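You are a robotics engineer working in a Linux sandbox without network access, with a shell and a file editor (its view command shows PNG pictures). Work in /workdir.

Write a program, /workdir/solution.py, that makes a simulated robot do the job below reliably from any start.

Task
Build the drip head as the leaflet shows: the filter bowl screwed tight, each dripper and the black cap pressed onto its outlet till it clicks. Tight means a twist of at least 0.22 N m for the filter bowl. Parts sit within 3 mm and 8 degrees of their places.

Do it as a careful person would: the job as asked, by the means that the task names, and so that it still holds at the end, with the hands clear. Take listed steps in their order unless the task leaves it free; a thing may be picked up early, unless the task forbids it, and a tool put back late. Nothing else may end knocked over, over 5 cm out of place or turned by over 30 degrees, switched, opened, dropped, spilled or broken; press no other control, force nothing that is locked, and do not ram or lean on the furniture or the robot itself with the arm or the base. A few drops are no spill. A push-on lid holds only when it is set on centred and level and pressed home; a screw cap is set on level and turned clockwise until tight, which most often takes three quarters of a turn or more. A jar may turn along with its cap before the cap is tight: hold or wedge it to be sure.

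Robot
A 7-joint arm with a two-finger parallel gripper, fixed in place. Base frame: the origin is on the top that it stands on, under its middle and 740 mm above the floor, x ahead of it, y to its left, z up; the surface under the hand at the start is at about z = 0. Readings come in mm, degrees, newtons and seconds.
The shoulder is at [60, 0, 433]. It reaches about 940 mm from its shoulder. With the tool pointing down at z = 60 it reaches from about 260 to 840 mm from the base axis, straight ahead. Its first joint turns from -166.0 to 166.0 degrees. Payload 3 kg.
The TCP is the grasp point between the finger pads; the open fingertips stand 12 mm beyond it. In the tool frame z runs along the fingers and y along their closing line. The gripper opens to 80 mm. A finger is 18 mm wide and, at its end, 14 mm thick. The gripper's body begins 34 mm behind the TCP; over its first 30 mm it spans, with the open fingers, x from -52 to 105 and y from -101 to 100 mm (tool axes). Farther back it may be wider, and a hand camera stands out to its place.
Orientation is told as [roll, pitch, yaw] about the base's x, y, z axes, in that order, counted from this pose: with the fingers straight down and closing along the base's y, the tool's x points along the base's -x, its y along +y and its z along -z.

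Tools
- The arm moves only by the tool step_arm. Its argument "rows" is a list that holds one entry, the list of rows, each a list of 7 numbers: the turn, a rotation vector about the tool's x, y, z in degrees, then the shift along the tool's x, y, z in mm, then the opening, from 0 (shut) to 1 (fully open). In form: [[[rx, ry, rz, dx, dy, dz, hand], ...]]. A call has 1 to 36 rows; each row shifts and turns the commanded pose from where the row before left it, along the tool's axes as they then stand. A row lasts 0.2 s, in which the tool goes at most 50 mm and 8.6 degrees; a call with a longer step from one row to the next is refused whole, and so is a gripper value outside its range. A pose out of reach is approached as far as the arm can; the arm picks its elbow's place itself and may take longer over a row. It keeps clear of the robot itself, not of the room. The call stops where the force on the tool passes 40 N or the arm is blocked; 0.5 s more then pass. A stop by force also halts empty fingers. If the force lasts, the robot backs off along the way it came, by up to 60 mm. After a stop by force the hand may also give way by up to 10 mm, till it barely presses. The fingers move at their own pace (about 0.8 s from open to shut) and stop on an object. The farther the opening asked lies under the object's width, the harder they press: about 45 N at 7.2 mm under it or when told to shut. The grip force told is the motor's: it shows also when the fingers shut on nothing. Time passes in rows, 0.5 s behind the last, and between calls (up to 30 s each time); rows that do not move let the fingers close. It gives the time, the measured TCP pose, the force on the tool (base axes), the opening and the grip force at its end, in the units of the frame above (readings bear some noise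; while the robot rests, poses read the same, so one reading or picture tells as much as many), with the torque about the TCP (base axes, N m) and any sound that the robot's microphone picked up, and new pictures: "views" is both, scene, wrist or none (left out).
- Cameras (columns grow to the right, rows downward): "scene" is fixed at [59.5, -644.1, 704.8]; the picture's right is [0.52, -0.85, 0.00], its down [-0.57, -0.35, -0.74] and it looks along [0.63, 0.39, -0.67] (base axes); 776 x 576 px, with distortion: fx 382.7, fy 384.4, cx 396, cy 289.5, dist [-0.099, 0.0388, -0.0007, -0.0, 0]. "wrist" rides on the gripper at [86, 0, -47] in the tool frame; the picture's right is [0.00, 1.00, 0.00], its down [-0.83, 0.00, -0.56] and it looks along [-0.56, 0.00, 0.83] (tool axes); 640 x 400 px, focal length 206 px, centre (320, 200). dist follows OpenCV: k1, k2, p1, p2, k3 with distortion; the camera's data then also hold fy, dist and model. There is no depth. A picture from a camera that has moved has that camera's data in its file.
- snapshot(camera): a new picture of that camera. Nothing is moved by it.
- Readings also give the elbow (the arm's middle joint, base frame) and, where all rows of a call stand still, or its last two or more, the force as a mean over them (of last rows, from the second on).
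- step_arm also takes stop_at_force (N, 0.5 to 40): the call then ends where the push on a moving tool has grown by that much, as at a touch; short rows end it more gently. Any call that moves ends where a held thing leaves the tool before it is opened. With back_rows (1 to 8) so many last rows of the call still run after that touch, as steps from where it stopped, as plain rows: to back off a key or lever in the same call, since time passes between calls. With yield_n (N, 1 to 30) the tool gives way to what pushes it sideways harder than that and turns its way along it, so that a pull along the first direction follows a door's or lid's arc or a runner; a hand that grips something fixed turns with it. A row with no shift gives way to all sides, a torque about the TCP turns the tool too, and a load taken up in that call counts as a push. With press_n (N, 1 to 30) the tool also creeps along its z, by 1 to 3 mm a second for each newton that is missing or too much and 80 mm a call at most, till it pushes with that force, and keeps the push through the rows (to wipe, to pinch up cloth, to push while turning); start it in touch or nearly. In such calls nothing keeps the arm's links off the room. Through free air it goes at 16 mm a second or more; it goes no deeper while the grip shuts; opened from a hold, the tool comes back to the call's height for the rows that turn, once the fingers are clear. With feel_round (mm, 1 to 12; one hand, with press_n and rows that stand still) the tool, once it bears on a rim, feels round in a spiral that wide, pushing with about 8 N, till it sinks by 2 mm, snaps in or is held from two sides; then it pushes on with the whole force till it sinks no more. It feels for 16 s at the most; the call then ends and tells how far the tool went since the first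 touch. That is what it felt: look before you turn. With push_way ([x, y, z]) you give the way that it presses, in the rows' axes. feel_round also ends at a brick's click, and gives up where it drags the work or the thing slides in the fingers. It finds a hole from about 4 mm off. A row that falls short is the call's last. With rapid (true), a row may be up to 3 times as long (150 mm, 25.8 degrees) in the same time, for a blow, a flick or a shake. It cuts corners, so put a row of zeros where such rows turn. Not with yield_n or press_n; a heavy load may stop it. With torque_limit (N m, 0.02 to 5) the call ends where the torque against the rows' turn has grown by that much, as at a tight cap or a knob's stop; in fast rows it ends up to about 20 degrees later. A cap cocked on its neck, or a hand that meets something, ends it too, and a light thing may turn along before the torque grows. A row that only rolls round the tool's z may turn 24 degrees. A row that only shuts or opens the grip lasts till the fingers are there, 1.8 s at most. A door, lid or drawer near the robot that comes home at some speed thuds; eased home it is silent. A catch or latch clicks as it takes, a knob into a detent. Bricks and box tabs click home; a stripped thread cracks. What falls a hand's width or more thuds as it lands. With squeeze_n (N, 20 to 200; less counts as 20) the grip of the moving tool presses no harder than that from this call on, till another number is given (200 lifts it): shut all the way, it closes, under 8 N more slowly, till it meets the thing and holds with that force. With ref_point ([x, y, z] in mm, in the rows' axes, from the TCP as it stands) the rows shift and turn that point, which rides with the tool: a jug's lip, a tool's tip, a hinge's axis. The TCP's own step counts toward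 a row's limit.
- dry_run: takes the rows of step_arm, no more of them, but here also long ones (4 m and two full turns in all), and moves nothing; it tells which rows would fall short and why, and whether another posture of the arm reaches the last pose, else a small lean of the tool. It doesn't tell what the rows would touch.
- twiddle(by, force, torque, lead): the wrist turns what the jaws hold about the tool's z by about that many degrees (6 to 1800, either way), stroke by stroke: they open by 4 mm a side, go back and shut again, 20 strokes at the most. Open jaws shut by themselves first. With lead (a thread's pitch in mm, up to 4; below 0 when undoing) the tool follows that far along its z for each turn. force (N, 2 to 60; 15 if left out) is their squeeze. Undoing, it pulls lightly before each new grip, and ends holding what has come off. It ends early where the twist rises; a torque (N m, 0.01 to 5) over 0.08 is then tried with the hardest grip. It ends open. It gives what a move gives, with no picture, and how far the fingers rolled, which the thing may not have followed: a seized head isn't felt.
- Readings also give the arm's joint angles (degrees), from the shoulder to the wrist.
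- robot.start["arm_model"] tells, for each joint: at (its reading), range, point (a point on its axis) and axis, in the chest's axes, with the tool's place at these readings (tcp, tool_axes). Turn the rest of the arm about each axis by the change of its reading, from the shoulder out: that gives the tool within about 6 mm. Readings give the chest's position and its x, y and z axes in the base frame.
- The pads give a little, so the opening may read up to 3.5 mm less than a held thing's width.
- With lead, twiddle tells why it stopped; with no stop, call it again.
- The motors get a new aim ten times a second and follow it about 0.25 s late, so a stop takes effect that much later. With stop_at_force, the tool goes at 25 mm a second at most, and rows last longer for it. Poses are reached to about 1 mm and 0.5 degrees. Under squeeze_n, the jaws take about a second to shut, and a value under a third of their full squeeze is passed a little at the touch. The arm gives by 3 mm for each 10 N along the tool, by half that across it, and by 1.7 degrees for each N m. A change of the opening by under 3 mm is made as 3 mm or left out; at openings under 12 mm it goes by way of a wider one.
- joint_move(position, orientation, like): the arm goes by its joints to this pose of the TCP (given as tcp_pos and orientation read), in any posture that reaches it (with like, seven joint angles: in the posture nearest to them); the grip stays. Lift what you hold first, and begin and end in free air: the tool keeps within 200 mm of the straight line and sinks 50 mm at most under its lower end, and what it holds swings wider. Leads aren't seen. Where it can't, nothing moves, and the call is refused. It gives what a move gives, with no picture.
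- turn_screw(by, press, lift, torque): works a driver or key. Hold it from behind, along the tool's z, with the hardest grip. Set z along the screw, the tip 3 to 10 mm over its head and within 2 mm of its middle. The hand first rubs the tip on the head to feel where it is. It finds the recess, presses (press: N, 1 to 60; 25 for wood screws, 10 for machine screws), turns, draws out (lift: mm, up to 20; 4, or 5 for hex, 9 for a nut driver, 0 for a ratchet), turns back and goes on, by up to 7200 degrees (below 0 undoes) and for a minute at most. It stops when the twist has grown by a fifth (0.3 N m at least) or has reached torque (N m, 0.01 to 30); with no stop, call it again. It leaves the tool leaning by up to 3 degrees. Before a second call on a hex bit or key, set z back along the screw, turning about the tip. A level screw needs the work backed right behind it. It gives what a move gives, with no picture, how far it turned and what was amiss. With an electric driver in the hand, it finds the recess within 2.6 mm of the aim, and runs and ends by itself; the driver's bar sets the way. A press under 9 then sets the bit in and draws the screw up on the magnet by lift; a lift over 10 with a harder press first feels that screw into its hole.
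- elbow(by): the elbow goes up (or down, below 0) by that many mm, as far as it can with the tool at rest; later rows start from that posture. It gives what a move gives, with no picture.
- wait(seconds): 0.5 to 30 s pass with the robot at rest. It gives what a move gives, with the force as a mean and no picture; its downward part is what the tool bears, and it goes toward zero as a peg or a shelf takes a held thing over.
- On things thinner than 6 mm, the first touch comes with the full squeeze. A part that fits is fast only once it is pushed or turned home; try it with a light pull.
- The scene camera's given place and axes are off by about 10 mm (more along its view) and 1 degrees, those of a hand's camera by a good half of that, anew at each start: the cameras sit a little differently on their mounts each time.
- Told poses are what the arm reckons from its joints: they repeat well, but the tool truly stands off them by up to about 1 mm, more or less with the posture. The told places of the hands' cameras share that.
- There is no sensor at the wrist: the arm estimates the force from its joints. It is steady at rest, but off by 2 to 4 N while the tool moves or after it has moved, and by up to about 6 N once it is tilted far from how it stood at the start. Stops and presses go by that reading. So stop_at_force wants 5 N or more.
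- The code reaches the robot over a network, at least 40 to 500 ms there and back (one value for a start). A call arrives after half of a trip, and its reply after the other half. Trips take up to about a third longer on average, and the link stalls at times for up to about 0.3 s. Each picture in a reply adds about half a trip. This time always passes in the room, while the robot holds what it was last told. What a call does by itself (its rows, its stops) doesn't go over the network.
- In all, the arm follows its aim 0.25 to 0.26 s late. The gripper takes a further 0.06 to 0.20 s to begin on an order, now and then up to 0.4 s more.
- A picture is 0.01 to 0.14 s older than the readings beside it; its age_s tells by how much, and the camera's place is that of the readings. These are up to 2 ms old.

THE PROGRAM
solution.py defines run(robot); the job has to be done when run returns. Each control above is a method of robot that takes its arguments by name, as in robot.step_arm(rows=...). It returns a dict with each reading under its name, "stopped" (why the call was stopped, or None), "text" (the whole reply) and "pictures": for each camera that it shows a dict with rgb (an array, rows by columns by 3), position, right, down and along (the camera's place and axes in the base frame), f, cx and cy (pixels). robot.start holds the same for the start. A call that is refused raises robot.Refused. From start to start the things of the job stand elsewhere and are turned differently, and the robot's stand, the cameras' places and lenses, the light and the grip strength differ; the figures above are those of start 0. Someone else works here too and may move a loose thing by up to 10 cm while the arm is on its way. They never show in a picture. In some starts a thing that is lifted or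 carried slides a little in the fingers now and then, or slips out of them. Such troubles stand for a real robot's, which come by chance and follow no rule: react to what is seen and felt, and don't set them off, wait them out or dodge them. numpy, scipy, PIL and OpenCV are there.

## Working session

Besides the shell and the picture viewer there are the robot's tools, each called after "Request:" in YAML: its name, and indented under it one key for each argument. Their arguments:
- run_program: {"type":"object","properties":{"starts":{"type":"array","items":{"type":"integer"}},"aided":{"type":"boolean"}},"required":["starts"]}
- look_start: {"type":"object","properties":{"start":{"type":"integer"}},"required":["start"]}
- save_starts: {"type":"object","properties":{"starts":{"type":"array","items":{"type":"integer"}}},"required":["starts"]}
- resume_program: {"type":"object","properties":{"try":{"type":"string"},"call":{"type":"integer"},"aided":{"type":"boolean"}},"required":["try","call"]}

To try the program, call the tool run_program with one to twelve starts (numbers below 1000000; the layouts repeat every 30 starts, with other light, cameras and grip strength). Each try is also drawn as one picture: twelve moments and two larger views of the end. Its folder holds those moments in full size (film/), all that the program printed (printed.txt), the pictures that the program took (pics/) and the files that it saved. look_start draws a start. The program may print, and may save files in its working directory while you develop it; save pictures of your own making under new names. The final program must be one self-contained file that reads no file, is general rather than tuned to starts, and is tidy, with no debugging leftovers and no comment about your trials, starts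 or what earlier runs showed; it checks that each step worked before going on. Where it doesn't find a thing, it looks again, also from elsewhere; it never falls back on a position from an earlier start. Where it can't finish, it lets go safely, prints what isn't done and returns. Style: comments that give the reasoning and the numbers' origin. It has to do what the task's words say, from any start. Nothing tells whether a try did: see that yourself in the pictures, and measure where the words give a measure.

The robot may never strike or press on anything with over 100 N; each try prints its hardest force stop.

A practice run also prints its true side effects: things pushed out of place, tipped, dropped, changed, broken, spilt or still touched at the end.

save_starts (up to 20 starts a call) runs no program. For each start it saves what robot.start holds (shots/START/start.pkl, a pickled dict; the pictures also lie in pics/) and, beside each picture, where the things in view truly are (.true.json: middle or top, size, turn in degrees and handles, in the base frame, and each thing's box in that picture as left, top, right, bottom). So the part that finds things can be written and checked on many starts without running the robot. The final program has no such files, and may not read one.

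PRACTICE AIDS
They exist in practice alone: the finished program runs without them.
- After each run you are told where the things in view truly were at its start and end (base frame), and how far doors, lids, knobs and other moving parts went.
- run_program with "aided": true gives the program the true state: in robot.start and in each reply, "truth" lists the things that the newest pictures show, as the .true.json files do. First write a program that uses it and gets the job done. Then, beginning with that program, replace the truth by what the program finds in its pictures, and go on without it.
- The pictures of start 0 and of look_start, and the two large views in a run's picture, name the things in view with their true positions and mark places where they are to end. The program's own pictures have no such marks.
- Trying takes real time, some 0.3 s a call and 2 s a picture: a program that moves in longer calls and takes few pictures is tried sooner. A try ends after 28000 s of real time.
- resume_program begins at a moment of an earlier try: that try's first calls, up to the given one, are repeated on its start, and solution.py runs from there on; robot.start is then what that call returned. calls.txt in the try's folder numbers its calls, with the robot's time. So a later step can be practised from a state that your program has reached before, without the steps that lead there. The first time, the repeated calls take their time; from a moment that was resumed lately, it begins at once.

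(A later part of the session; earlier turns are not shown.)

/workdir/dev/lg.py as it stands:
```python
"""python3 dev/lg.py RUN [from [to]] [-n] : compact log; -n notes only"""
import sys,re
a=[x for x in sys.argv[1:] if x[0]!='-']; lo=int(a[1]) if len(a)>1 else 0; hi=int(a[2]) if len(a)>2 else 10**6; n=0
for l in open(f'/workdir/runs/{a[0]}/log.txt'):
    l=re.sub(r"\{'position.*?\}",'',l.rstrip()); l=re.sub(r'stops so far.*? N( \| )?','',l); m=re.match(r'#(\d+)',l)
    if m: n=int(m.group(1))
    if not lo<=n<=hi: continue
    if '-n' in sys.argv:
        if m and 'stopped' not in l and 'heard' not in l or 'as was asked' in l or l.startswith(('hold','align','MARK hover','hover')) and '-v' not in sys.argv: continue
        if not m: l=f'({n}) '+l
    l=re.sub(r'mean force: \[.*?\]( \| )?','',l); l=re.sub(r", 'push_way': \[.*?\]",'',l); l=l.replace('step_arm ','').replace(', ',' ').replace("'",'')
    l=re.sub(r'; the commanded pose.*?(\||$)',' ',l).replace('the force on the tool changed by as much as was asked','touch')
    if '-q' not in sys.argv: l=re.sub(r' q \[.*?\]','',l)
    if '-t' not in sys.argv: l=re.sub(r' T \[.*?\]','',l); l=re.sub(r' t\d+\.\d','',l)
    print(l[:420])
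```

```bash
cd /workdir; python3 dev/lg.py 056_start104 150 200 | cut -c1-190 | grep -v -E "^#[0-9]+ (18|3|1)  \[" ; echo ...; python3 dev/lg.py 056_start104 300 345 | cut -c1-190
```

```text
#151 snap 34
hold [-0.6  0.1 54. ] [ 0.008  0.    -1.   ] -> [-0.6  0.1 53.6] [ 0.008  0.    -1.   ] 0.59
align [-0.   0.7 -0. ] [0.5 0.9 0.4 0.  0.3]
MARK hover_bowl_0 call 152
#153 10 {stop_at_force: 10.0} [584.2 46.0 109.0] [-0.1 0.9 104.9] F [0.1 0.1 -0.8] gap 51.0 29.0
#154 8 {stop_at_force: 6.0} [584.6 46.0 104.2] [0.0 0.9 104.9] F [0.1 -0.9 -1.0] gap 50.8 28.7 stopped in row 5: touch 
bowl foot 50.8
#155 14 {torque_limit: 0.3} [583.6 46.2 101.9] [-0.6 -0.4 -14.8] F [-1.5 0.0 2.5] gap 50.7 28.5
#157 2  [583.6 46.3 102.1] [-0.6 -0.4 -15.3] F [-0.9 -0.1 -0.3] gap 60.7 0.1
#160 1 {squeeze_n: 20.0} [583.1 45.0 97.9] [0.0 -0.1 105.0] F [0.1 -2.1 -0.1] gap 51.0 17.0 
#161 1 {squeeze_n: 35.0} [583.1 45.0 97.9] [0.0 -0.1 105.0] F [0.4 -2.0 -0.1] gap 50.8 29.0 
#162 14 {torque_limit: 0.3} [583.1 44.8 98.0] [-0.2 -0.2 81.9] F [0.4 -0.7 0.3] gap 50.8 29.1 stopped in row 5: the torque grew by the amount asked 
stroke 23 True 0.12
#164 4  [583.9 45.1 97.6] [0.1 -0.3 110.1] F [0.3 -1.1 0.2] gap 61.8 0.0
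#166 1 {squeeze_n: 20.0} [583.8 45.2 97.5] [0.1 -0.3 105.2] F [0.2 -1.0 0.8] gap 50.8 16.9 
#167 1 {squeeze_n: 35.0} [583.8 45.2 97.5] [0.1 -0.3 105.2] F [0.1 -1.2 0.6] gap 50.8 29.2 
#168 32 {torque_limit: 0.42} [583.6 45.7 97.4] [0.1 -0.2 81.0] F [0.2 -2.9 2.6] gap 50.8 29.6
stroke 24 False -0.24
#170 5  [583.8 45.5 97.5] [0.0 0.0 110.0] F [-0.4 -1.0 -0.4] gap 61.8 0.0
#172 1 {squeeze_n: 20.0} [583.7 45.4 97.3] [0.0 0.0 105.2] F [-0.2 -1.2 0.3] gap 50.6 17.5 
#173 1 {squeeze_n: 35.0} [583.7 45.4 97.3] [0.0 0.0 105.2] F [-0.1 -1.2 0.3] gap 50.6 29.4 
#174 14 {torque_limit: 0.3} [583.5 44.9 97.5] [0.0 0.0 -15.5] F [0.6 -1.2 4.3] gap 50.6 29.0
stroke 120 False -0.13
#178 1 {squeeze_n: 20.0} [583.7 44.9 98.2] [0.1 0.1 105.1] F [-0.8 -0.5 -0.5] gap 50.4 17.1 
#179 1 {squeeze_n: 35.0} [583.6 44.9 98.2] [0.0 0.1 105.1] F [-0.8 -0.6 -0.5] gap 50.3 28.6 
#180 14 {torque_limit: 0.3} [584.6 44.5 98.1] [0.0 0.0 -15.5] F [0.7 -0.8 5.6] gap 49.9 27.9
stroke 120 False -0.1
#184 1 {squeeze_n: 20.0} [583.8 45.4 98.3] [0.1 0.2 104.8] F [0.3 -0.5 0.0] gap 50.7 17.3 
#185 1 {squeeze_n: 35.0} [583.8 45.4 98.3] [0.1 0.2 104.8] F [0.4 -0.5 -0.1] gap 50.6 28.7 
#186 14 {torque_limit: 0.3} [584.2 45.0 98.3] [0.1 0.0 76.2] F [-0.3 -0.6 -0.1] gap 50.6 28.8 stopped in row 5: the torque grew by the amount asked 
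stroke 29 True 0.02
#188 5  [583.8 45.3 97.7] [-0.1 0.0 110.0] F [-0.3 0.0 0.2] gap 61.6 0.1
#190 1 {squeeze_n: 20.0} [583.5 45.1 97.4] [-0.1 0.0 105.0] F [-0.4 0.6 0.1] gap 51.0 17.2 
#191 1 {squeeze_n: 35.0} [583.4 45.1 97.3] [-0.1 0.0 105.0] F [-0.3 0.5 0.1] gap 51.0 29.2 
#192 32 {torque_limit: 0.42} [584.1 45.0 97.4] [-0.1 0.0 80.8] F [-1.0 -0.2 0.3] gap 51.0 29.5
stroke 24 False -0.13
#194 5  [584.2 45.3 98.2] [-0.1 0.2 110.0] F [0.4 -1.4 0.2] gap 61.9 0.0
#196 1 {squeeze_n: 20.0} [584.1 45.4 97.8] [-0.1 0.3 104.8] F [0.1 -0.7 -0.2] gap 50.7 17.5 
#197 1 {squeeze_n: 35.0} [584.1 45.4 97.8] [-0.1 0.3 104.8] F [-0.1 -1.0 -0.2] gap 50.7 29.2 
#198 14 {torque_limit: 0.3} [583.8 44.9 97.8] [-0.1 0.0 -15.3] F [0.7 -2.4 5.0] gap 50.7 28.5
stroke 120 False -0.13
...
#300 32 {torque_limit: 0.42} [583.7 45.0 98.3] [0.0 -0.3 81.0] F [-0.3 -0.5 -0.2] gap 50.7 28.9
stroke 24 False -0.03
#301 1  [583.6 45.0 98.2] [0.0 -0.3 81.0] F [-0.5 -0.3 -0.2] gap 61.8 0.0 
#302 5  [583.5 45.2 98.5] [-0.1 0.0 109.8] F [-1.3 -1.2 -0.5] gap 61.8 0.1
#303 3  [583.3 45.4 98.7] [-0.1 -0.1 105.0] F [-0.6 -1.8 0.3] gap 61.8 0.1 
#304 1 {squeeze_n: 20.0} [583.2 45.4 98.7] [-0.1 -0.1 105.0] F [-0.8 -1.5 0.5] gap 50.6 17.3 
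#305 1 {squeeze_n: 35.0} [583.2 45.4 98.7] [-0.1 -0.1 105.0] F [-0.9 -1.4 0.4] gap 50.4 28.2 
#306 14 {torque_limit: 0.3} [583.7 44.4 98.4] [0.1 0.1 -15.4] F [0.5 -1.1 3.9] gap 50.4 28.9
stroke 120 False -0.32
#307 1  [583.3 45.5 96.9] [0.1 0.1 -15.4] F [-0.8 -0.1 0.3] gap 62.5 0.1 
TROUBLE the bowl does not get tight
#308 3  [583.4 45.4 137.6] [0.1 0.1 -15.4] F [-0.8 -0.3 -0.1] gap 62.5 0.2
#309 1  [583.4 45.4 137.3] [0.1 0.1 -15.4] F [-0.8 -0.3 -0.2] gap 62.5 0.1 
#310 1  [583.4 45.4 137.3] [0.1 0.1 -15.4] F [-0.7 -0.2 -0.2] gap 70.5 0.0 
#311 joint_move   [583.8 44.2 138.0] [0.1 -0.1 52.9] F [-0.8 0.8 -1.0] gap 70.5 0.1
#312 joint_move   [583.7 44.7 138.8] [0.0 0.3 121.2] F [0.0 0.1 -0.1] gap 70.5 0.0
#313 11 {stop_at_force: 10.0} [583.0 44.5 96.0] [0.0 0.3 121.1] F [-0.8 -1.2 -0.4] gap 70.5 0.0
#314 1 {squeeze_n: 20.0} [583.3 44.6 96.1] [0.2 0.0 121.3] F [-0.7 -1.2 -0.9] gap 50.8 17.4 
#315 11 {stop_at_force: 10.0} [583.8 44.8 102.7] [0.2 0.0 121.3] F [-1.4 -0.8 1.3] gap 50.8 17.2 stopped in row 5: touch 
#316 1  [583.9 44.8 101.5] [0.2 0.0 121.3] F [-0.2 -0.6 -1.3] gap 69.8 0.0 
#317 2  [583.7 44.9 100.6] [0.2 0.0 121.3] F [-0.3 -0.2 -0.7] gap 69.8 0.1
#318 2  [583.5 44.6 97.0] [0.1 -0.1 109.9] F [-1.3 -0.6 -1.0] gap 69.8 0.1
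#319 3  [583.8 45.1 97.0] [0.0 0.2 104.9] F [-0.5 0.4 -0.6] gap 69.8 0.0 
#320 1 {squeeze_n: 20.0} [583.8 44.8 97.0] [-0.4 -0.1 104.9] F [-0.5 0.3 -1.3] gap 50.1 17.5 
#321 1 {squeeze_n: 35.0} [583.8 44.8 97.0] [-0.4 -0.1 104.9] F [-0.6 0.5 -1.1] gap 50.1 29.4 
#322 14 {torque_limit: 0.3} [583.7 44.7 96.0] [-0.2 -0.3 -15.4] F [2.2 -2.2 3.0] gap 50.1 29.3
stroke 120 False 0.04
#323 1  [583.6 44.8 95.9] [-0.2 -0.3 -15.6] F [-0.7 -0.6 0.3] gap 62.1 0.0 
#324 18  [583.0 44.7 96.8] [-0.3 0.0 110.0] F [0.2 -0.2 -0.5] gap 62.1 0.0
#325 3  [583.7 45.3 96.7] [-0.3 0.0 105.0] F [-0.1 -0.6 0.6] gap 62.1 0.1 
#326 1 {squeeze_n: 20.0} [583.6 45.3 96.6] [-0.3 0.0 105.0] F [-0.1 -0.6 0.8] gap 51.0 17.5 
#327 1 {squeeze_n: 35.0} [583.6 45.3 96.6] [-0.3 0.0 104.9] F [-0.2 -0.6 0.7] gap 51.0 28.9 
#328 14 {torque_limit: 0.3} [584.1 44.6 95.4] [-0.2 -0.3 -15.3] F [1.9 -1.1 2.0] gap 51.0 29.0
stroke 120 False 0.07
#329 1  [583.1 45.1 94.3] [0.3 -0.4 -15.4] F [0.0 -0.8 -1.0] gap 61.9 0.1 
#330 18  [583.1 44.4 96.9] [-0.1 0.1 109.8] F [-0.2 -0.5 -0.3] gap 61.9 0.0
#331 3  [583.2 44.7 96.9] [-0.1 0.0 104.8] F [0.5 -1.6 0.1] gap 61.9 0.0 
#332 1 {squeeze_n: 20.0} [583.7 45.2 96.9] [-0.2 0.0 104.8] F [0.9 -1.6 0.3] gap 50.8 17.4 
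#333 1 {squeeze_n: 35.0} [583.7 45.1 96.9] [-0.2 0.0 104.8] F [0.9 -1.7 0.2] gap 50.8 29.3 
#334 14 {torque_limit: 0.3} [584.1 44.5 95.8] [-0.1 -0.2 -15.3] F [2.2 -1.1 2.5] gap 50.8 29.1
stroke 120 False -0.26
#335 1  [583.0 45.3 94.8] [-0.1 -0.2 -15.4] F [-1.0 -0.8 0.2] gap 61.8 0.1 
#336 18  [583.2 44.7 96.5] [-0.3 0.0 109.7] F [0.1 -1.9 1.2] gap 61.8 0.1
#337 3  [583.1 45.1 96.6] [-0.3 0.0 104.7] F [0.1 -1.4 -1.0] gap 61.8 0.0 
#338 1 {squeeze_n: 20.0} [583.6 45.3 96.7] [-0.3 0.0 104.7] F [0.0 -1.1 -0.8] gap 50.2 16.9 
#339 1 {squeeze_n: 35.0} [583.6 45.3 96.7] [-0.3 0.0 104.7] F [0.1 -1.1 -0.9] gap 50.2 29.5 
#340 14 {torque_limit: 0.3} [584.2 44.7 95.7] [-0.2 -0.3 -15.8] F [2.6 -1.1 1.7] gap 50.2 28.9
stroke 121 False -0.12
#341 1  [583.1 45.0 94.6] [0.3 -0.4 -15.4] F [0.0 -1.1 -1.0] gap 62.1 0.1 
#342 18  [583.4 45.5 96.5] [-0.2 0.0 109.7] F [0.3 0.0 -0.7] gap 62.1 0.1
#343 3  [583.0 44.5 97.0] [-0.1 0.0 104.5] F [-0.2 0.3 -0.2] gap 62.1 0.2 
#344 1 {squeeze_n: 20.0} [583.8 44.7 97.3] [-0.1 0.0 104.4] F [-0.2 0.2 -0.2] gap 51.0 17.4 
#345 1 {squeeze_n: 35.0} [583.8 44.7 97.3] [-0.1 0.0 104.4] F [2.3 -0.7 -0.6] gap 51.0 28.7 
```

```bash
cd /workdir; ls runs/056_start104 runs/056_start104/film; cat runs/056_start104/printed.txt | head -30; cat dev/pics.py; cat src/a_head.py
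```

```text
runs/056_start104:
calls.txt
film
film.png
first.pkl
log.pkl
log.txt
pics
printed.txt
solution.py

runs/056_start104/film:
00_0s.png
01_35s.png
02_89s.png
03_135s.png
04_198s.png
05_287s.png
06_446s.png
07_613s.png
08_758s.png
09_887s.png
10_1093s.png
11_1251s.png
T: the bowl part has moved
T: the bowl does not get tight
DONE
calls 724 clock 1250.7 cpu 41
"""python3 dev/pics.py RUN i j k ... [z] : montage of logged pictures"""
import sys,pickle,cv2,numpy as np
D=pickle.load(open(f'/workdir/runs/{sys.argv[1]}/log.pkl','rb')); a=sys.argv[2:]; z='z' in a
ims=[]
for i in [int(x) for x in a if x!='z']:
    im=np.ascontiguousarray(D['log'][i]['pic']['rgb'][...,::-1])
    if z: im=cv2.resize(im[165:355,190:450],(520,380),interpolation=cv2.INTER_CUBIC)
    cv2.putText(im,str(i),(5,20),0,.7,(255,0,255),2); ims.append(im)
c=min(len(ims),4 if z and len(ims)>6 else 3 if z else 2)
while len(ims)%c: ims.append(0*ims[0])
cv2.imwrite('/workdir/dev/a.png',np.vstack([np.hstack(ims[i:i+c]) for i in range(0,len(ims),c)]))
"""Builds the drip head shown on its leaflet, with the hand camera as the only eye.

1. Find the manifold from above, and calibrate the hand camera on it from several sides.
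2. Read from the leaflet which colour goes on which outlet.
3. Fit gasket, screen, bowl and the six outlet parts in the leaflet's order. A part that lies on its
   side is first stood up on a free spot: taken with the hand tilted one way, set down tilted the other.

Every grasp, set-down and path is chosen among many candidates by checking a model of the whole arm
against a model of the bench. Lengths are in mm, angles in degrees, forces in N. The sizes of the
things were measured by fitting their outlines in calibrated pictures, those of the hand by touch.
"""
import copy
import itertools
from contextlib import suppress
from dataclasses import dataclass

import cv2
import numpy as np
from scipy import ndimage, optimize
from scipy.spatial.transform import Rotation

UP = np.array([0.0, 0.0, 1.0])

# The manifold in its own frame: origin on the bench under the neck, x along the outlets, y to the leaflet.
PLATE = ((-65, -35, 0), (295, 35, 6))
BAR = ((0, -15, 0), (286, 15, 36))
INLET = ((-62, -9, 6), (-30, 9, 31))
BOLTS = [(x, y) for x in (-55, 285) for y in (-25, 25)]
DECK = 36.0                                     # top of the bar and of the shoulder round the neck
SHOULDER_R = 31.0
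NECK_R, NECK_BORE, NECK_TOP = 22.0, 16.6, 49.5
PITCH = 3.0                                     # of the neck's thread
PEG_R, PEG_TOP = 8.4, 48.0
OUTLETS = 75.0 + 38.0 * np.arange(6)
BARB_R, BARB_TOP = 3.4, 47.3
SIGN_BOARD = ((135, 308, 0), (900, 350, 405))   # stands on the same bench, behind the leaflets
LABEL_Y, LABEL_Z, LABEL_HALF = -25.7, 6.5, 8.0

# A leaflet is a sheet that leans back on a card stand.
SHEET_HALF, SHEET_LENGTH, SHEET_LEAN, STAND_DEPTH = 210.0, 304.0, 30.0, 193.0

# A part is a stack of cylinders (radius, from, to), counted from the face that meets the manifold.
DRIPPER = ((10.0, 0.0, 20.0), (2.9, 20.0, 29.0))
SHAPES = {
    "gasket": ((28.0, 0.0, 4.0),),
    "screen": ((13.0, 0.0, 62.0),),
    "bowl": ((27.8, 0.0, 24.0), (25.0, 24.0, 66.0), (22.5, 66.0, 70.0)),
    "black": ((10.0, 0.0, 20.0),),
    "blue": DRIPPER, "red": DRIPPER, "yellow": DRIPPER, "green": DRIPPER,
}
KIT = {"bowl": 1, "gasket": 1, "blue": 1, "green": 1, "red": 2, "yellow": 1, "screen": 1, "black": 1}
GASKET_BORE, SCREEN_BORE = 23.0, 9.0
SEAM = 12.6                                     # a dark line runs round the cap this far from its foot
REST_TOP = 10.0                                 # the gasket waits on two wooden rails this high,
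RAILS = [((-35, y - 4, 0), (35, y + 4, REST_TOP - 1)) for y in (-18, 18)] + [((-5, -14, 0), (5, 14, 5))]

# Hue (middle, half width) and least saturation, which is that of a flat face in the lamp's glare.
COLOURS = {
    "red": (0, 14, 0.27), "gasket": (19, 11, 0.46), "yellow": (55, 15, 0.34),
    "green": (125, 35, 0.24), "bowl": (182, 20, 0.28), "blue": (224, 18, 0.40),
}
WOOD, WOOD_HUE = (1.16, 1.02, 0.82), 35.0       # the bench's red, green and blue when the paper is white

# The hand camera's nominal place and axes (right, down, along) in the tool frame.
CAMERA_PLACE = np.array([86.3, 0.0, -46.7])
CAMERA_AXES = np.array([[0, 1, 0], [-0.827, 0, -0.5622], [-0.5622, 0, 0.827]]).T
FINGERTIP = 12.5


class Trouble(Exception):
    """A step did not work out; the caller looks again and tries anew."""


# ---------------------------------------------------------------------------------------------- geometry

def unit(v):
    return v / (np.linalg.norm(v, axis=-1, keepdims=True) + 1e-12)


def wrap(angle):
    return (angle + 180.0) % 360.0 - 180.0


def heading(angle):
    a = np.radians(angle)
    return np.stack([np.cos(a), np.sin(a), np.zeros_like(a)], axis=-1)


def bearing(v):
    return np.degrees(np.arctan2(v[..., 1], v[..., 0]))


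def grid(*ranges):
    return np.array(list(itertools.product(*ranges)), float).reshape(-1, len(ranges))


def tool_axes(pose):
    """Axes of poses [x, y, z, yaw, tilt]. The camera looks towards `yaw`; `tilt` turns the hand about
    the fingers' closing line, and above 0 it raises the camera and leans the wrist towards `yaw`."""
    pose = np.asarray(pose, float)
    ahead, tilt = heading(pose[..., 3]), np.radians(pose[..., 4])[..., None]
    x = -ahead * np.cos(tilt) + UP * np.sin(tilt)
    z = -ahead * np.sin(tilt) - UP * np.cos(tilt)
    return np.stack([x, np.cross(z, x), z], axis=-1)


def pose_of(tcp, axes):
    return np.array([*tcp, wrap(bearing(axes[:, 1]) - 90), np.degrees(np.arcsin(axes[2, 0]))])


def pose_change(start, goal):
    change = goal - start
    change[..., 3] = wrap(change[..., 3])
    return change


def raised(pose, by):
    return pose + np.array([0, 0, by, 0, 0])


class Frame:
    """A level frame on the bench."""

    def __init__(self, x, y, yaw, z=0.0):
        self.origin, self.yaw = np.array([x, y, z], float), float(yaw)
        self.axes = np.column_stack([heading(self.yaw), heading(self.yaw + 90.0), UP])

    def to_base(self, points):
        return np.asarray(points, float) @ self.axes.T + self.origin

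    def to_local(self, points):
        return (points - self.origin) @ self.axes


@dataclass(eq=False)
class Part:
    kind: str
    foot: np.ndarray        # middle of the face that meets the manifold
    axis: np.ndarray        # points up once the part is fitted
    match: float = 1.0      # how well the picture agreed with the shape, 0 to 1
    clarity: float = 0.0    # how well that picture could tell, 0 to 1
    askew: bool = False     # it has fallen onto or against something

    @property
    def shape(self):
        return SHAPES[self.kind]

    @property
    def middle(self):
        return self.foot + self.axis * self.grip_length / 2

    @property
    def grip_length(self):
        """Length of the thick stretch, without a dripper's nozzle."""
        return max(top for radius, _, top in self.shape if radius > 5)

    @property
    def upright(self):
        return self.axis[2] > 0.95

    def flipped(self):
        return Part(self.kind, self.foot + self.axis * self.grip_length, -self.axis, self.match, self.clarity)

    def rims(self, count=20):
        """Points round both ends of each cylinder."""
        ring = circle(self.axis, count)
        return [np.vstack([self.foot + self.axis * h + ring * radius for h in ends])
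                for radius, *ends in self.shape]


def circle(axis, count):
    first = unit(np.cross(axis, [0.6, 0.64, 0.48]))
    a = np.arange(count)[:, None] * 2 * np.pi / count
    return np.cos(a) * first + np.sin(a) * np.cross(axis, first)


def box_corners(low, high):
    return grid(*zip(low, high))


def finger_blocks(gap):
    """Corners of each finger's tip and of its slanting shank, in the tool frame."""
    tip = box_corners((-9, 0, -9), (9, 14, FINGERTIP))
    shank = np.vstack([grid((-9, 9), (4, 16), (-9,)), grid((-10.5, 10.5), (0, 27), (-42,))])
    return [(block + [0, gap / 2, 0]) * [1, side, 1] for side in (-1, 1) for block in (tip, shank)]


def sheet_points(leaflet, across, up):
    """Points of a leaflet's face. Its frame has x along the sheet's foot and y to the back."""
    lean = np.radians(SHEET_LEAN)
    across, up = np.broadcast_arrays(np.asarray(across, float), np.asarray(up, float))
    return leaflet.to_base(np.stack([across, up * np.sin(lean), 2 + up * np.cos(lean)], axis=-1))
```

```bash
cd /workdir; grep -n -B16 -A12 "not in the grip" runs/056_start102/log.txt | cut -c1-210 | sed -E "s/\{'position.*\} //; s/ q \[[^]]*\]//; s/ T \[[^]]*\]//"
```

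```text
395-#325 step_arm 1  t575.6 [571.8, 145.7, 51.1] [0.0, 1.7, 41.5] F [0.6, -0.7, -0.4] gap 30.0 0.0 mean force: [0.2, -0.25, -0.73] | stops so far: 1, the h
396-#326 step_arm 3  t576.9 [571.3, 144.6, 91.6] [0.0, 1.7, 41.5] F [-0.4, -1.7, -0.8] gap 30.0 0.0 stops so far: 1, the hardest at 40 N
397-MARK step5 call 326
398-#327 joint_move   t578.0 [571.1, 144.7, 111.9] [-0.1, 1.7, 41.5] F [-0.6, -1.6, -2.3] gap 30.0 0.1 stops so far: 1, the hardest at 40 N
399-#328 joint_move   t580.8 [737.1, 208.7, 111.8] [0.0, 14.9, 29.9] F [0.5, -0.8, -1.5] gap 30.0 0.1 stops so far: 1, the hardest at 40 N
400-#329 snap 46
401-PLAN black(675.5,172.8,10.0|up m0.91 c1.00) [675.5 172.8 16.0 150.0 0.0] 34.0 [573.5 183.0 52.0 131.7 0.0] 7 mount
402-#330 step_arm 1  t582.7 [737.1, 208.6, 111.7] [0.0, 14.8, 29.9] F [0.3, -0.9, -1.3] gap 33.9 0.0 mean force: [0.28, -0.84, -1.36] | stops so far: 1, th
403-#331 joint_move   t585.1 [706.4, 190.0, 85.5] [7.1, 3.6, 90.3] F [0.4, 0.3, -0.4] gap 33.9 0.1 stops so far: 1, the hardest at 40 N
404-#332 joint_move   t587.5 [675.1, 173.2, 60.7] [0.0, 0.0, 150.0] F [0.6, 0.3, 0.4] gap 33.9 0.1 stops so far: 1, the hardest at 40 N
405-#333 snap 47
406-hover black(675.5,172.8,10.0|up m0.91 c1.00) black(675.3,172.9,10.0|up m1.00 c0.00) 0.86 1.0
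407-#334 step_arm 3  t589.1 [675.3, 173.1, 48.0] [0.0, 0.0, 149.9] F [-0.6, -0.2, 0.0] gap 33.9 0.1 mean force: [-0.53, -0.18, -0.21] | stops so far: 1, t
408-#335 step_arm 9 {'stop_at_force': 10.0} t591.6 [675.4, 172.8, 14.6] [0.0, -0.1, 149.9] F [-1.2, 1.5, -0.9] gap 33.9 0.1 stops so far: 1, the hardest at 
409-#336 step_arm 1 {'squeeze_n': 45.0} t593.0 [675.4, 172.8, 14.6] [0.0, -0.1, 149.9] F [-1.1, 1.3, -0.9] gap 0.0 22.9 mean force: [-1.24, 1.4, -0.91] | s
410-#337 step_arm 1  t594.3 [675.3, 172.8, 14.5] [0.0, -0.1, 149.9] F [-1.2, 1.4, -0.9] gap 33.9 0.0 mean force: [-1.24, 1.41, -0.9] | stops so far: 1, the
411:TROUBLE the black part is not in the grip
412-#338 step_arm 3  t595.6 [675.7, 172.6, 54.0] [0.0, -0.1, 149.9] F [0.1, 1.0, -1.5] gap 33.9 0.1 stops so far: 1, the hardest at 40 N
413-#339 step_arm 1  t596.5 [675.8, 172.7, 54.0] [0.0, -0.1, 149.9] F [0.1, 0.8, -1.4] gap 33.9 0.0 mean force: [0.12, 0.94, -1.47] | stops so far: 1, the
414-#340 joint_move   t598.4 [613.9, 208.8, 112.2] [0.0, 14.9, 150.0] F [-1.3, -2.3, -1.7] gap 33.9 0.1 stops so far: 1, the hardest at 40 N
415-#341 snap 48
416-PLAN black(645.8,120.1,10.0|up m0.84 c1.00) [645.8 120.1 16.0 -165.0 0.0] 34.0 [573.5 183.0 52.0 221.7 0.0] 7 mount
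417-#342 step_arm 1  t600.0 [614.2, 208.6, 112.2] [0.0, 14.8, 150.0] F [-1.1, -2.2, -1.5] gap 33.9 0.0 mean force: [-1.21, -2.24, -1.53] | stops so far: 
418-#343 joint_move   t603.0 [645.9, 119.4, 60.6] [0.1, 0.0, -165.0] F [-1.2, -0.8, 0.8] gap 33.9 0.0 stops so far: 1, the hardest at 40 N
419-#344 snap 49
420-hover black(645.8,120.1,10.0|up m0.84 c1.00) black(645.1,120.1,10.0|up m1.00 c0.00) 0.86 1.0
421-#345 step_arm 3  t604.6 [644.9, 120.4, 47.8] [0.1, 0.0, -165.0] F [-0.9, -0.9, 1.2] gap 33.9 0.1 mean force: [-0.71, -0.91, 0.93] | stops so far: 1, th
422-#346 step_arm 9 {'stop_at_force': 10.0} t607.1 [645.4, 119.9, 14.7] [0.1, 0.0, -165.1] F [-1.2, -0.7, -0.1] gap 33.9 0.1 stops so far: 1, the hardest
423-#347 step_arm 1 {'squeeze_n': 45.0} t608.3 [645.3, 119.9, 14.8] [0.1, 0.0, -165.1] F [-1.1, -0.7, -0.1] gap 19.1 28.9 mean force: [-1.19, -0.7, -0.08
```

```bash
cd /workdir; grep -n -B16 -A12 "not in the grip" runs/051_start94/log.txt | cut -c1-210 | sed -E "s/\{'position.*\} //; s/ q \[[^]]*\]//; s/ T \[[^]]*\]//"
```

```text
390-#313 step_arm 3  t609.8 [519.4, 197.8, 90.3] [0.1, 0.1, 101.8] F [0.5, 0.5, -0.1] gap 30.1 0.0 
391-MARK step6 call 313
392-#314 joint_move   t611.5 [569.3, 105.1, 112.8] [-0.1, 14.9, 89.9] F [1.0, 0.0, 0.7] gap 30.1 0.1 
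393-#315 snap 48
394-PLAN yellow(570.3,34.7,10.0|-112 m0.93 c1.00) [569.5 32.8 16.8 157.7 -30.0] 47.0 [637.2 36.9 16.9 -150.0 -30.0] 115 shift
395-#316 step_arm 1  t614.2 [569.5, 105.6, 112.6] [-0.1, 14.9, 90.0] F [1.2, -0.3, 0.5] gap 47.2 0.0 mean force: [1.06, -0.16, 0.55]
396-#317 joint_move   t615.5 [570.7, 105.6, 133.2] [-0.2, 14.9, 90.1] F [1.2, -1.2, 0.2] gap 47.2 0.0 
397-#318 joint_move   t619.1 [570.2, 105.7, 133.6] [0.0, -29.9, 157.8] F [-0.2, -0.3, 1.0] gap 47.2 0.0 
398-#319 joint_move   t620.5 [569.4, 32.4, 133.3] [-0.1, -29.8, 157.7] F [0.0, 0.8, 0.3] gap 47.2 0.0 
399-#320 joint_move   t621.8 [569.4, 33.4, 62.0] [0.0, -29.9, 157.7] F [0.1, -0.8, 0.0] gap 47.2 0.1 
400-#321 snap 49
401-hover yellow(570.3,34.7,10.0|-112 m0.93 c1.00) yellow(569.8,34.4,10.0|-114 m1.00 c0.00) 0.89 0.99
402-#322 step_arm 3  t623.8 [569.3, 33.1, 49.0] [0.0, -29.8, 157.7] F [-0.4, -1.0, 0.9] gap 47.2 0.1 mean force: [-0.2, -0.97, 0.68]
403-#323 step_arm 9 {'stop_at_force': 10.0} t626.5 [569.4, 32.9, 16.4] [0.0, -29.8, 157.7] F [1.0, 0.8, 1.3] gap 47.2 0.1 
404-#324 step_arm 1 {'squeeze_n': 45.0} t627.9 [569.3, 32.9, 16.4] [0.0, -29.8, 157.7] F [0.7, 1.1, 1.2] gap 0.0 29.2 mean force: [0.88, 0.94, 1.26]
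405-#325 step_arm 1  t629.6 [569.3, 32.9, 16.4] [0.0, -29.8, 157.7] F [0.7, 1.0, 1.2] gap 47.4 0.1 mean force: [0.89, 0.95, 1.24]
406:TROUBLE the yellow part is not in the grip
407-#326 step_arm 3  t631.0 [569.2, 32.7, 55.7] [0.1, -29.8, 157.7] F [-0.6, -0.1, -0.2] gap 47.4 0.0 
408-#327 step_arm 1  t632.1 [569.3, 32.7, 55.5] [0.0, -29.8, 157.7] F [-0.4, -0.2, 0.0] gap 47.4 0.1 mean force: [-0.41, -0.2, -0.08]
409-#328 joint_move   t633.5 [569.0, 33.4, 112.4] [0.1, -29.7, 157.7] F [0.2, -0.5, 0.4] gap 47.4 0.1 
410-#329 joint_move   t634.9 [602.8, 68.3, 112.9] [0.1, -29.9, 157.7] F [0.3, -0.6, 0.8] gap 47.4 0.0 
411-#330 joint_move   t638.4 [602.9, 67.3, 112.7] [-0.1, 15.0, 90.0] F [0.3, -1.9, 1.4] gap 47.4 0.1 
412-#331 joint_move   t639.6 [570.4, 106.5, 112.2] [-0.1, 15.1, 90.1] F [-0.4, 0.1, 0.4] gap 47.4 0.1 
413-#332 snap 50
414-#333 joint_move   t641.6 [570.0, 106.2, 172.7] [0.0, 15.0, 90.1] F [0.2, -0.1, -0.1] gap 47.4 0.1 
415-#334 snap 51
416-PLAN yellow(609.2,-50.4,10.0|-13 m0.90 c0.89) [615.6 -51.9 16.9 -12.8 40.0] 34.0 [632.4 -22.0 20.5 80.0 -34.0] 34 turn
417-#335 step_arm 1  t643.6 [570.3, 106.1, 172.5] [0.0, 15.0, 90.0] F [0.3, 0.1, -0.3] gap 34.4 0.1 mean force: [0.23, -0.14, -0.2]
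418-#336 joint_move   t645.4 [592.5, 27.0, 117.1] [6.1, 25.1, 39.6] F [-0.5, -0.9, 0.7] gap 34.4 0.1 
```

```bash
cd /workdir; python3 dev/final.py; python3 dev/lint.py; cat dev/final.py; awk 'length>120{c++} END{print c}' solution.py; wc solution.py; tail -25 solution.py
```

```text
unused top []
unused attrs set()
long lines [(759, 127), (856, 127), (872, 141), (1447, 126), (1462, 126), (1510, 126), (1772, 126), (1862, 133)]
['        print("The drip head is built.")', '        print(f"Stopped: {trouble}. Not fitted: {\', \'.join(job.missing())}.")']
"""writes the clean solution.py"""
import glob,re
s=''.join(open(f).read() for f in sorted(glob.glob('/workdir/src/*.py')))
s=s[:s.index('\n    def note(self')]
s=''.join(l for l in s.splitlines(True) if not re.match(r'\s*(self\.note\(|self\.robot\.(mark|say)\(|print\("T:)',l)).replace('Refused as refusal:','Refused:')
s=s.replace('part, share = refine(view, in_base(self.held','part, _ = refine(view, in_base(self.held')
open('/workdir/solution.py','w').write(s+open('/workdir/dev/run_final.py').read()); compile(open('/workdir/solution.py').read(),'s','exec')
30
  2171  14087 114425 solution.py
            except Trouble as trouble:
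                troubles.append(str(trouble))
                self.recover()
        raise Trouble(troubles[-1])

    def build(self):
        self.survey()
        steps = [("gasket", (0, 0, DECK)), ("screen", (0, 0, DECK)), ("bowl", (0, 0, DECK + 4))]
        for kind, seat in steps + [(kind, (x, 0, DECK)) for kind, x in zip(self.order, OUTLETS)]:
            self.fit(kind, np.array(seat, float))

    def missing(self):
        fitted = [part.kind for part in self.bench.fitted] if self.bench else []
        return [kind for kind, count in KIT.items() if fitted.count(kind) < count]


def run(robot):
    job = Job(robot)
    try:
        job.build()
        print("The drip head is built.")
    except (Trouble, robot.Refused) as trouble:
        print(f"Stopped: {trouble}. Not fitted: {', '.join(job.missing())}.")
    finally:
        job.withdraw()
```

```bash
cd /workdir; cat src/d_world.py
```

```text
# -------------------------------------------------------------------------------- models of arm and bench

# The arm's measures and limits, from start["arm_model"]. With all joints at zero it points straight up.
SHOULDER = np.array([60.0, 0.0, 433.0])
UPPER_ARM, FOREARM = np.array([82.5, 0.0, 316.0]), np.array([-82.5, 0.0, 384.0])
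WRIST_OFFSET, HAND_LENGTH = 88.0, 207.0
JOINT_LIMITS = np.array([(-164, 164), (-99, 99), (-164, 164), (27, 174), (-135, 135), (-26, 179), (-209, 119)]).T
PLENTY = 30.0           # more room than this is not told apart

# Upper arm, elbow, forearm and wrist as spheres [x, y, z, radius] in the frames that link_frames gives.
LINKS = [np.array(link, float) for link in (
    [(-82, 0, -170, 58), (-82, 0, -115, 58), (-70, 0, -60, 56), (-35, 45, -35, 54), (0, 20, 0, 57), (0, 62, 0, 56)],
    [(0, -20, 0, 57), (0, -62, 0, 56), (-40, -45, 35, 54), (-82, 0, 70, 57), (-82, 0, 115, 57)],
    [(0, 0, -220, 57), (0, 45, -180, 48), (0, 82, -130, 33), (0, 88, -90, 33), (0, 92, -50, 35), (0, 82, 0, 52)],
    [(0, 38, 0, 53), (0, 0, 0, 52), (-45, 0, 0, 48)])]

# The hand behind its fingers, as spheres [x, y, z, radius] in the tool frame.
HAND = np.vstack([grid((-20, 20), np.linspace(-90, 90, 11), (-47,), (12,)),                 # palm
                  grid((0,), np.linspace(-70, 70, 5), (-72, -120), (33,)),                  # body
                  grid((-43,), (-15, 15), (-53, -73), (11,)),                               # the camera's clamp
                  [(88, -5, -60, 17), (88, 5, -60, 17), (65, 0, -75, 11), (45, 0, -85, 11)],  # camera and stalk
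                  [(0, 0, -125, 46), (0, 0, -165, 50), (0, 0, -HAND_LENGTH, 50), (0, 0, -240, 48)]])


def finger_spheres(gap):
    finger = np.vstack([grid((-9, 0, 9), (0, 14), (FINGERTIP, 2, -8), (0,)),
                        grid((-6, 6), (8, 15), (-19,), (4,)), grid((-6, 6), (8, 20), (-31,), (4,))])
    finger[:, 1] += gap / 2
    return np.vstack([finger, finger * [1, -1, 1, 1]])


def rotation(axis, angles):
    return Rotation.from_euler(axis, np.reshape(angles, (-1, 1)), degrees=True).as_matrix()


def link_frames(joints):
    """Origins and axes of upper arm, elbow, forearm, wrist and tool for rows of joint angles."""
    q = np.atleast_2d(joints).T
    upper = rotation("z", q[0]) @ rotation("y", q[1]) @ rotation("z", q[2])
    elbow, lower = SHOULDER + upper @ UPPER_ARM, upper @ rotation("y", q[3])
    wrist, forearm = elbow + lower @ FOREARM, lower @ rotation("z", q[4])
    hand = forearm @ rotation("y", q[5])
    tcp = wrist + hand @ [-WRIST_OFFSET, 0, HAND_LENGTH]
    return (elbow, upper), (elbow, lower), (wrist, forearm), (wrist, hand), (tcp, hand @ rotation("z", q[6]))


def slack(joints):
    """Degrees to the nearest limit of these joints, which are the arm's last."""
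    low, high = JOINT_LIMITS[:, -joints.shape[-1]:]
    return np.minimum(joints - low, high - joints).min(axis=-1)


def postures(poses, swivels):
    """For each swivel (degrees of the elbow to the left of its highest place) the joint angles that reach the
    poses; NaN where none do. With the last joint fixed the others follow in closed form, so that one is scanned."""
    axes = tool_axes(poses)
    last = np.arange(JOINT_LIMITS[0, 6] + 8, JOINT_LIMITS[1, 6] - 7, 3.0)
    back = rotation("z", last).transpose(0, 2, 1)
    # In the wrist's axes: the line from the shoulder to the wrist, and the way up.
    line = np.einsum("ni,nij->nj", poses[:, :3] - SHOULDER, axes) @ back + [WRIST_OFFSET, 0, -HAND_LENGTH]
    up, span = axes[:, 2] @ back, np.linalg.norm(line, axis=-1)
    a, b = np.linalg.norm(UPPER_ARM), np.linalg.norm(FOREARM)
    with np.errstate(invalid="ignore"):
        bend = np.arccos((span ** 2 - a ** 2 - b ** 2) / (2 * a * b)) + np.arcsin(UPPER_ARM[0] / a) - np.arcsin(FOREARM[0] / b)
        off_line = np.arccos((b ** 2 + span ** 2 - a ** 2) / (2 * b * span)) - np.arcsin(FOREARM[0] / b)
        spread = np.arccos(np.cos(off_line) * span / np.hypot(line[..., 0], line[..., 2]))
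    flex = np.arctan2(-line[..., 0], line[..., 2]) + np.array([-spread, spread])
    forearm = np.stack([-np.sin(flex), 0 * flex, np.cos(flex)], axis=-1)
    roll = np.arctan2(-line[..., 1], -line[..., 0] * np.cos(flex) - line[..., 2] * np.sin(flex))
    left = np.cross(up, line)
    swivel = np.degrees(np.arctan2(-(forearm * left).sum(axis=-1), -(forearm * np.cross(line, left)).sum(axis=-1) / span))
    outer = np.stack(np.broadcast_arrays(*np.degrees([bend + 0 * flex, -roll, flex]), last[:, None]), axis=-1)
    outer, swivel = outer.reshape(-1, len(poses), 4), swivel.reshape(-1, len(poses))
    strain = (outer[..., 1] / 5) ** 2 + 20 * np.minimum(slack(outer) - 12, 0) ** 2
    for wanted in swivels:
        costs = np.nan_to_num((swivel - wanted) ** 2 + strain, nan=np.inf)
        q = outer[costs.argmin(axis=0), np.arange(len(poses))]
        able = costs.min(axis=0) < 55 ** 2
        q[~able] = 0
        upper = axes @ (rotation("y", q[:, 0]) @ rotation("z", q[:, 1]) @ rotation("y", q[:, 2]) @ rotation("z", q[:, 3])).transpose(0, 2, 1)
        sign = np.where(upper[:, 2, :1] > 0, -1, 1)     # the upper arm leans back rather than turning right round
        inner = [bearing(sign * upper[..., 2]), sign[:, 0] * np.degrees(np.arccos(np.clip(upper[:, 2, 2], -1, 1))),
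                 bearing(sign * upper[:, 2] * [-1, 1, 1])]
        yield np.where(able[:, None], np.column_stack([*inner, q]), np.nan)


def placed(spheres, origins, axes):
    """The centres of spheres that ride with each of the frames."""
    return spheres[:, :3] @ axes.transpose(0, 2, 1) + origins[:, None]


def joint_line(start, goal, stride):
    """Postures between two others, at most `stride` mm apart, and bent so that the TCP keeps to its straight line."""
    ends, axes = link_frames([start, goal])[-1]
    lean = np.degrees(np.linalg.norm(axes[1, :, 2] - axes[0, :, 2]))
    count = int(max(np.linalg.norm(ends[1] - ends[0]) / stride, abs(goal - start).max() / 120, lean / 40)) + 2
    between, wanted = np.linspace(start, goal, count)[1:-1], np.linspace(*ends, count)[1:-1]
    for _ in range(3 if count > 2 else 0):
        tcp = link_frames((between[:, None] + np.eye(5, 7, -1)).reshape(-1, 7))[-1][0].reshape(-1, 5, 3)
        slopes = tcp[:, 1:] - tcp[:, :1]
        damped = slopes.transpose(0, 2, 1) @ slopes + 0.3 * np.eye(3)
        between[:, :4] += (slopes @ np.linalg.solve(damped, (wanted - tcp[:, 0])[..., None]))[..., 0]
    return np.vstack([between, goal])


def risen(joints, by):
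    """The posture from which the arm comes straight down by `by` into this one, turning its joints the least."""
    for _ in range(4):
        tcp, axes = link_frames(joints + 0.01 * np.eye(8, 7, -1))[-1]
        slopes = np.hstack([tcp[1:] - tcp[0], Rotation.from_matrix(axes[1:] @ axes[0].T).as_rotvec(degrees=True)]) / 0.01
        joints = joints + np.linalg.pinv(slopes)[2] * by / 4
    return joints


class Solid:
    """A box, or a cylinder along its own z, given by its middle, axes and half sizes."""

    def __init__(self, middle, axes, half, cylinder=False):
        self.middle, self.axes, self.half, self.cylinder = middle, axes, np.array(half, float), cylinder
        self.extent = abs(axes) @ self.half

    @classmethod
    def box(cls, frame, low, high):
        return cls(frame.to_base(np.add(low, high) / 2), frame.axes, np.subtract(high, low) / 2)

    @classmethod
    def rod(cls, foot, axis, radius, low, high):
        axes = np.column_stack([*circle(axis, 4)[:2], axis])
        return cls(foot + axis * (low + high) / 2, axes, (radius, radius, (high - low) / 2), True)

    def corners(self):
        if self.cylinder:
            local = np.vstack([(circle(UP, 16) + end * UP) * self.half for end in (-1, 1)])
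        else:
            local = box_corners(-self.half, self.half)
        return local @ self.axes.T + self.middle

    def distance(self, points):
        local = abs((points - self.middle) @ self.axes)
        if self.cylinder:
            beyond = np.stack([np.hypot(local[..., 0], local[..., 1]), local[..., 2]], axis=-1) - self.half[1:]
        else:
            beyond = local - self.half
        return np.linalg.norm(np.maximum(beyond, 0), axis=-1) + np.minimum(beyond.max(axis=-1), 0)


def part_solids(part):
    return [Solid.rod(part.foot, part.axis, *cylinder) for cylinder in part.shape]


def manifold_solids(frame):
    solids = [Solid.box(frame, *box) for box in (PLATE, BAR, INLET)]
    solids += [Solid.rod(frame.origin, UP, SHOULDER_R, 0, DECK), Solid.rod(frame.origin, UP, NECK_R, 0, NECK_TOP)]
    solids += [Solid.rod(frame.to_base([x, y, 0]), UP, 7.5, 0, 13) for x, y in BOLTS]
    return solids + [Solid.rod(frame.to_base([x, 0, 0]), UP, BARB_R + 1, 0, BARB_TOP) for x in OUTLETS]


def leaflet_solids(leaflet):
    """The sheet, as the face of a leaning block, and the back of its stand."""
    axes = leaflet.axes @ Rotation.from_euler("x", -SHEET_LEAN, degrees=True).as_matrix()
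    middle = sheet_points(leaflet, 0, SHEET_LENGTH / 2) + axes[:, 1] * 50
    return [Solid(middle, axes, (SHEET_HALF + 2, 52, SHEET_LENGTH / 2 + 2)),
            Solid.box(leaflet, (-SHEET_HALF, 110, 0), (SHEET_HALF, STAND_DEPTH, 150))]


def nearest(solids, points, radii=0.0, most=PLENTY):
    """Distance of spheres from the nearest solid, up to `most`."""
    flat, radii = points.reshape(-1, 3), np.broadcast_to(radii, points.shape[:-1]).ravel()
    result, reach = np.full(len(flat), most), radii + most
    x, y, z = np.ascontiguousarray(flat.T)
    for solid in solids:
        near = np.flatnonzero(abs(y - solid.middle[1]) < reach + solid.extent[1])
        near = near[(z[near] - solid.middle[2] < reach[near] + solid.extent[2])
                    & (abs(x[near] - solid.middle[0]) < reach[near] + solid.extent[0])]
        result[near] = np.minimum(result[near], solid.distance(flat[near]) - radii[near])
    return result.reshape(points.shape[:-1])


class Bench:
    """What is known to stand on the bench."""

    CELL, LEVELS = 4.0, np.arange(2.0, 64.0, 6.0)

    def __init__(self, manifold, leaflets):
        self.manifold, self.leaflets = manifold, leaflets
        self.loose, self.fitted, self.clutter, self.rails = [], [], [], []
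        self.missed = []        # grasps that have failed
        self.last_seen = {}     # for a kind, where it was last dealt with
        self.decoys = {}        # and where other things stood when it was first found
        self.trim = 0.0         # is taken off the boxes round clutter, which err on the large side
        x, y = np.meshgrid(np.arange(-320.0, 660.0, self.CELL), np.arange(-340.0, 130.0, self.CELL))
        self.cells, self.tally, self.outline = manifold.to_base(np.dstack([x, y, 0 * x])), 0, None

    def fixtures(self):
        return manifold_solids(self.manifold) + [solid for part in self.fitted for solid in part_solids(part)]

    def sheets(self):
        return [solid for leaflet in self.leaflets for solid in leaflet_solids(leaflet)]

    def obstacles(self, ignore=None):
        parts = [part for part in self.loose
                 if ignore is None or part.kind != ignore.kind or np.linalg.norm(part.middle - ignore.middle) > 12]
        return (self.fixtures() + self.sheets() + self.clutter + self.rails + [Solid.box(self.manifold, *SIGN_BOARD)]
                + [solid for part in parts for solid in part_solids(part)])

    def hand_room(self, tcp, axes, gap, solids, held=None):
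        """The clearance of the fingers, and that of the hand with the spheres `held` (tool frame)."""
        return np.column_stack([nearest(solids, placed(spheres, tcp, axes), spheres[:, 3]).min(axis=1)
                                for spheres in (finger_spheres(gap), HAND if held is None else np.vstack([HAND, held]))])

    def arm_room(self, joints, solids):
        """The clearance of the arm, less the 6 mm by which it may miss a posture, and the slack of its joints."""
        centres = np.hstack([placed(link, *frame) for link, frame in zip(LINKS, link_frames(joints))])
        return np.column_stack([nearest(solids, centres, np.vstack(LINKS)[:, 3] + 6).min(axis=1),
                                np.minimum(1.5 * slack(joints), PLENTY)])

    def posture(self, poses, solids):
        """Joint angles for the poses and their arm_room. The elbow stays at its highest unless that is cramped."""
        joints, room = np.full((len(poses), 7), np.nan), np.full((len(poses), 2), -100.0)
        for trial in postures(poses, (0, -25, 25, -34, -42, -50)):
            cramped = np.flatnonzero(~np.isnan(trial[:, 0]) & (room.min(axis=1) < 15))
            if len(cramped):
                new = self.arm_room(trial[cramped], solids)
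                better = new.min(axis=1) > room[cramped].min(axis=1) + 2
                joints[cramped[better]], room[cramped[better]] = trial[cramped[better]], new[better]
        return joints, room

    def room(self, poses, gap, ignore=None):
        """For each pose the clearances of fingers, hand and arm, and the slack of the joints."""
        poses, solids = np.atleast_2d(poses), self.obstacles(ignore)
        room = np.zeros((len(poses), 4))
        room[:, :2] = self.hand_room(poses[:, :3], tool_axes(poses), gap, solids)
        free = room[:, 1] > 0
        if free.any():
            room[free, 2:] = self.posture(poses[free], solids)[1]
        return room

    def inside(self, points):
        """How far points lie inside the bench's edge."""
        return np.array([cv2.pointPolygonTest(self.outline, tuple(point[:2]), True) for point in np.atleast_2d(points)])

    def backdrop(self, view, manifold=True):
        """Mask of the manifold, the leaflets and the room beyond the bench."""
        mask = view.paint([solid.corners() for solid in self.fixtures() * manifold + self.sheets()], 2)
        corners = np.column_stack([self.outline[:, 0], np.zeros(len(self.outline))])
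        return mask | ~view.paint([np.linspace(corners, np.roll(corners, 1, axis=0), 30).reshape(-1, 3)])

    def votes(self, view, unknown, levels):
        """For points at these levels over the bench: does the view see bare wood through them, or something else?"""
        seen = view.sample(np.where(unknown, np.nan, view.likeness("wood")),
                           view.project(self.cells + UP * np.reshape(levels, (-1, 1, 1, 1))), np.nan)
        return np.array([seen > 0.5, seen <= 0.5], np.int16)

    def find_outline(self, views):
        bare, other = sum(self.votes(view, view.fingers(), 0.0) for view in views)[:, 0]
        labels = ndimage.label(ndimage.binary_opening((bare > 2 * other) & (bare > 1), iterations=2))[0]
        self.outline = cv2.convexHull(np.float32(self.cells[labels == np.bincount(labels[labels > 0]).argmax()][:, :2]))

    def carve(self, views):
        """Puts boxes round what is on the bench and is none of the parts: a point counts as taken unless bare
        wood has been seen through it."""
        for view in views:
            parts = view.paint([rim for part in self.loose for rim in part.rims()], 3)
            self.tally = self.tally + self.votes(view, view.fingers() | self.backdrop(view) | parts, self.LEVELS)
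        known = self.fixtures() + self.sheets() + [solid for part in self.loose for solid in part_solids(part)]
        self.tally[1][:, nearest(known, self.cells + UP * 6) < 12] = 0
        taken = (self.tally[1] > 2) & (self.tally[0] < 1.5)
        heights = np.logical_and.accumulate(taken).sum(axis=0) * (self.LEVELS[1] - self.LEVELS[0])
        heights *= ndimage.binary_opening(heights > 0, np.ones((2, 2)))
        self.clutter = []
        for floor, ceiling in ((0, 24), (24, 36), (36, 48), (48, 66)):
            labels, count = ndimage.label(heights > floor, np.ones((3, 3)))
            for blob in (labels == label for label in range(1, count + 1)):
                middle, size, angle = cv2.minAreaRect(np.float32(self.cells[blob][:, :2]))
                half, top = np.array(size) / 2 + self.CELL, max(min(heights[blob].max(), ceiling) + 2 - self.trim, 8)
                self.clutter.append(Solid.box(Frame(*middle, angle), (*-half, 0), (*half, top)))

    def identify(self, part):
        self.last_seen[part.kind] = part.middle
        self.decoys.setdefault(part.kind, self.cells[self.tally[1, 0] > np.maximum(self.tally[0, 0], 1)])

    def expected(self, kind):
        return self.last_seen.get(kind, self.manifold.to_base([100, -120, 0]))

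    def strayed(self, kind, place):
        return np.linalg.norm((place - self.expected(kind))[:2])

    def plausible(self, kind, place):
        """Whether such a part can lie there: on the bench near the manifold, and not inside something. Other
        jobs on the bench have grey and black parts too, so those kinds are looked for only where they can have got to."""
        if kind not in COLOURS:
            decoy = any(np.hypot(*(self.decoys.get(kind, np.zeros((0, 3))) - place)[:, :2].T) < 14)
            if decoy or self.strayed(kind, place) > (250 if kind in self.last_seen else 360):
                return False
        x = self.manifold.to_local(place)[0]
        return x < 540 and self.inside(place)[0] > -12 and nearest(self.fixtures() + self.sheets(), place[None])[0] > 1

    def observe(self, view):
        """Brings the list of loose parts up to date with a view."""
        hidden = view.fingers() | view.paint([rim for part in self.fitted for rim in part.rims()], 4)
        covered, found = self.backdrop(view) | hidden, []
        for kind, count in KIT.items():
            count -= sum(part.kind == kind for part in self.fitted)
            known = [part for part in self.loose if part.kind == kind]
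            seen = self.search(view, kind, known, found, covered, hidden) if count else []
            for old in known:
                same = [part for part in seen if np.linalg.norm(part.middle - old.middle) < 18]
                if same and trust(old) > trust(same[0]) + 0.1 and np.linalg.norm(same[0].middle - old.middle) < 8:
                    seen[seen.index(same[0])] = old
                elif same and same[0].axis @ old.axis < -0.5 and (kind == "screen" or kind == "black" and same[0].upright):
                    seen[seen.index(same[0])] = same[0].flipped()       # its ends look alike
                elif not same and not (in_sight(view, old, hidden) and trust_in(view, old) > 0.8 * old.clarity):
                    seen.append(old)
            # Of look-alikes only the best and nearest are kept; the others stay clutter.
            seen.sort(key=lambda part: max(self.strayed(kind, part.middle), 150) / 1000 - part.match - 0.2 * part.clarity)
            for part in seen[:count]:
                found.append(part)
                covered = covered | view.paint(part.rims(), 1)
        self.loose = found
        for ring in (part for part in found if part.kind == "gasket"):
            solids = self.fixtures() + [solid for part in found if part is not ring for solid in part_solids(part)]
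            if nearest(solids, np.array([[*ring.middle[:2], 6.0]]))[0] < GASKET_BORE + 4:
                ring.match = min(ring.match, 0.6)       # it cannot lie flat there
            elif ring.foot[2] > 5 and trust(ring) > 0.6:
                self.rails = [Solid.box(Frame(*ring.foot[:2], self.manifold.yaw), *rail) for rail in RAILS]

    def search(self, view, kind, known, others, covered, hidden):
        seen = []
        places = [part.middle for part in known if in_sight(view, part, hidden)]
        for place in places + list(seeds(view, kind, hidden if kind in COLOURS else covered)):
            if (self.plausible(kind, place) and np.linalg.norm(place - view.place) < 540
                    and all(np.linalg.norm(place - part.middle) > 12 for part in seen + others)):
                part = fit_part(view, kind, place, covered, hidden)
                if (part is not None and part.match > 0.55 and self.plausible(kind, part.middle)
                        and all(np.linalg.norm(part.middle - other.middle) > 14 for other in seen + others)):
                    seen.append(part)
        return seen

    def explained(self, view):
        """Mask of where no fallen part can show."""
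        parts = [part for part in self.fitted + self.loose if part.match > 0.72]
        return view.fingers() | view.paint([rim for part in parts for rim in part.rims()], 3) | self.backdrop(view, False)

    def stray_patch(self, view, kind):
        """Where the view shows the colour of a missing part, but no part in one of the usual stances."""
        if kind in COLOURS and sum(part.kind == kind and part.match > 0.72 for part in self.fitted + self.loose) < KIT[kind]:
            places = [place for place in seeds(view, kind, self.explained(view)) if self.strayed(kind, place) < 250]
            return min(places, key=lambda place: self.strayed(kind, place), default=None)
        return None
```

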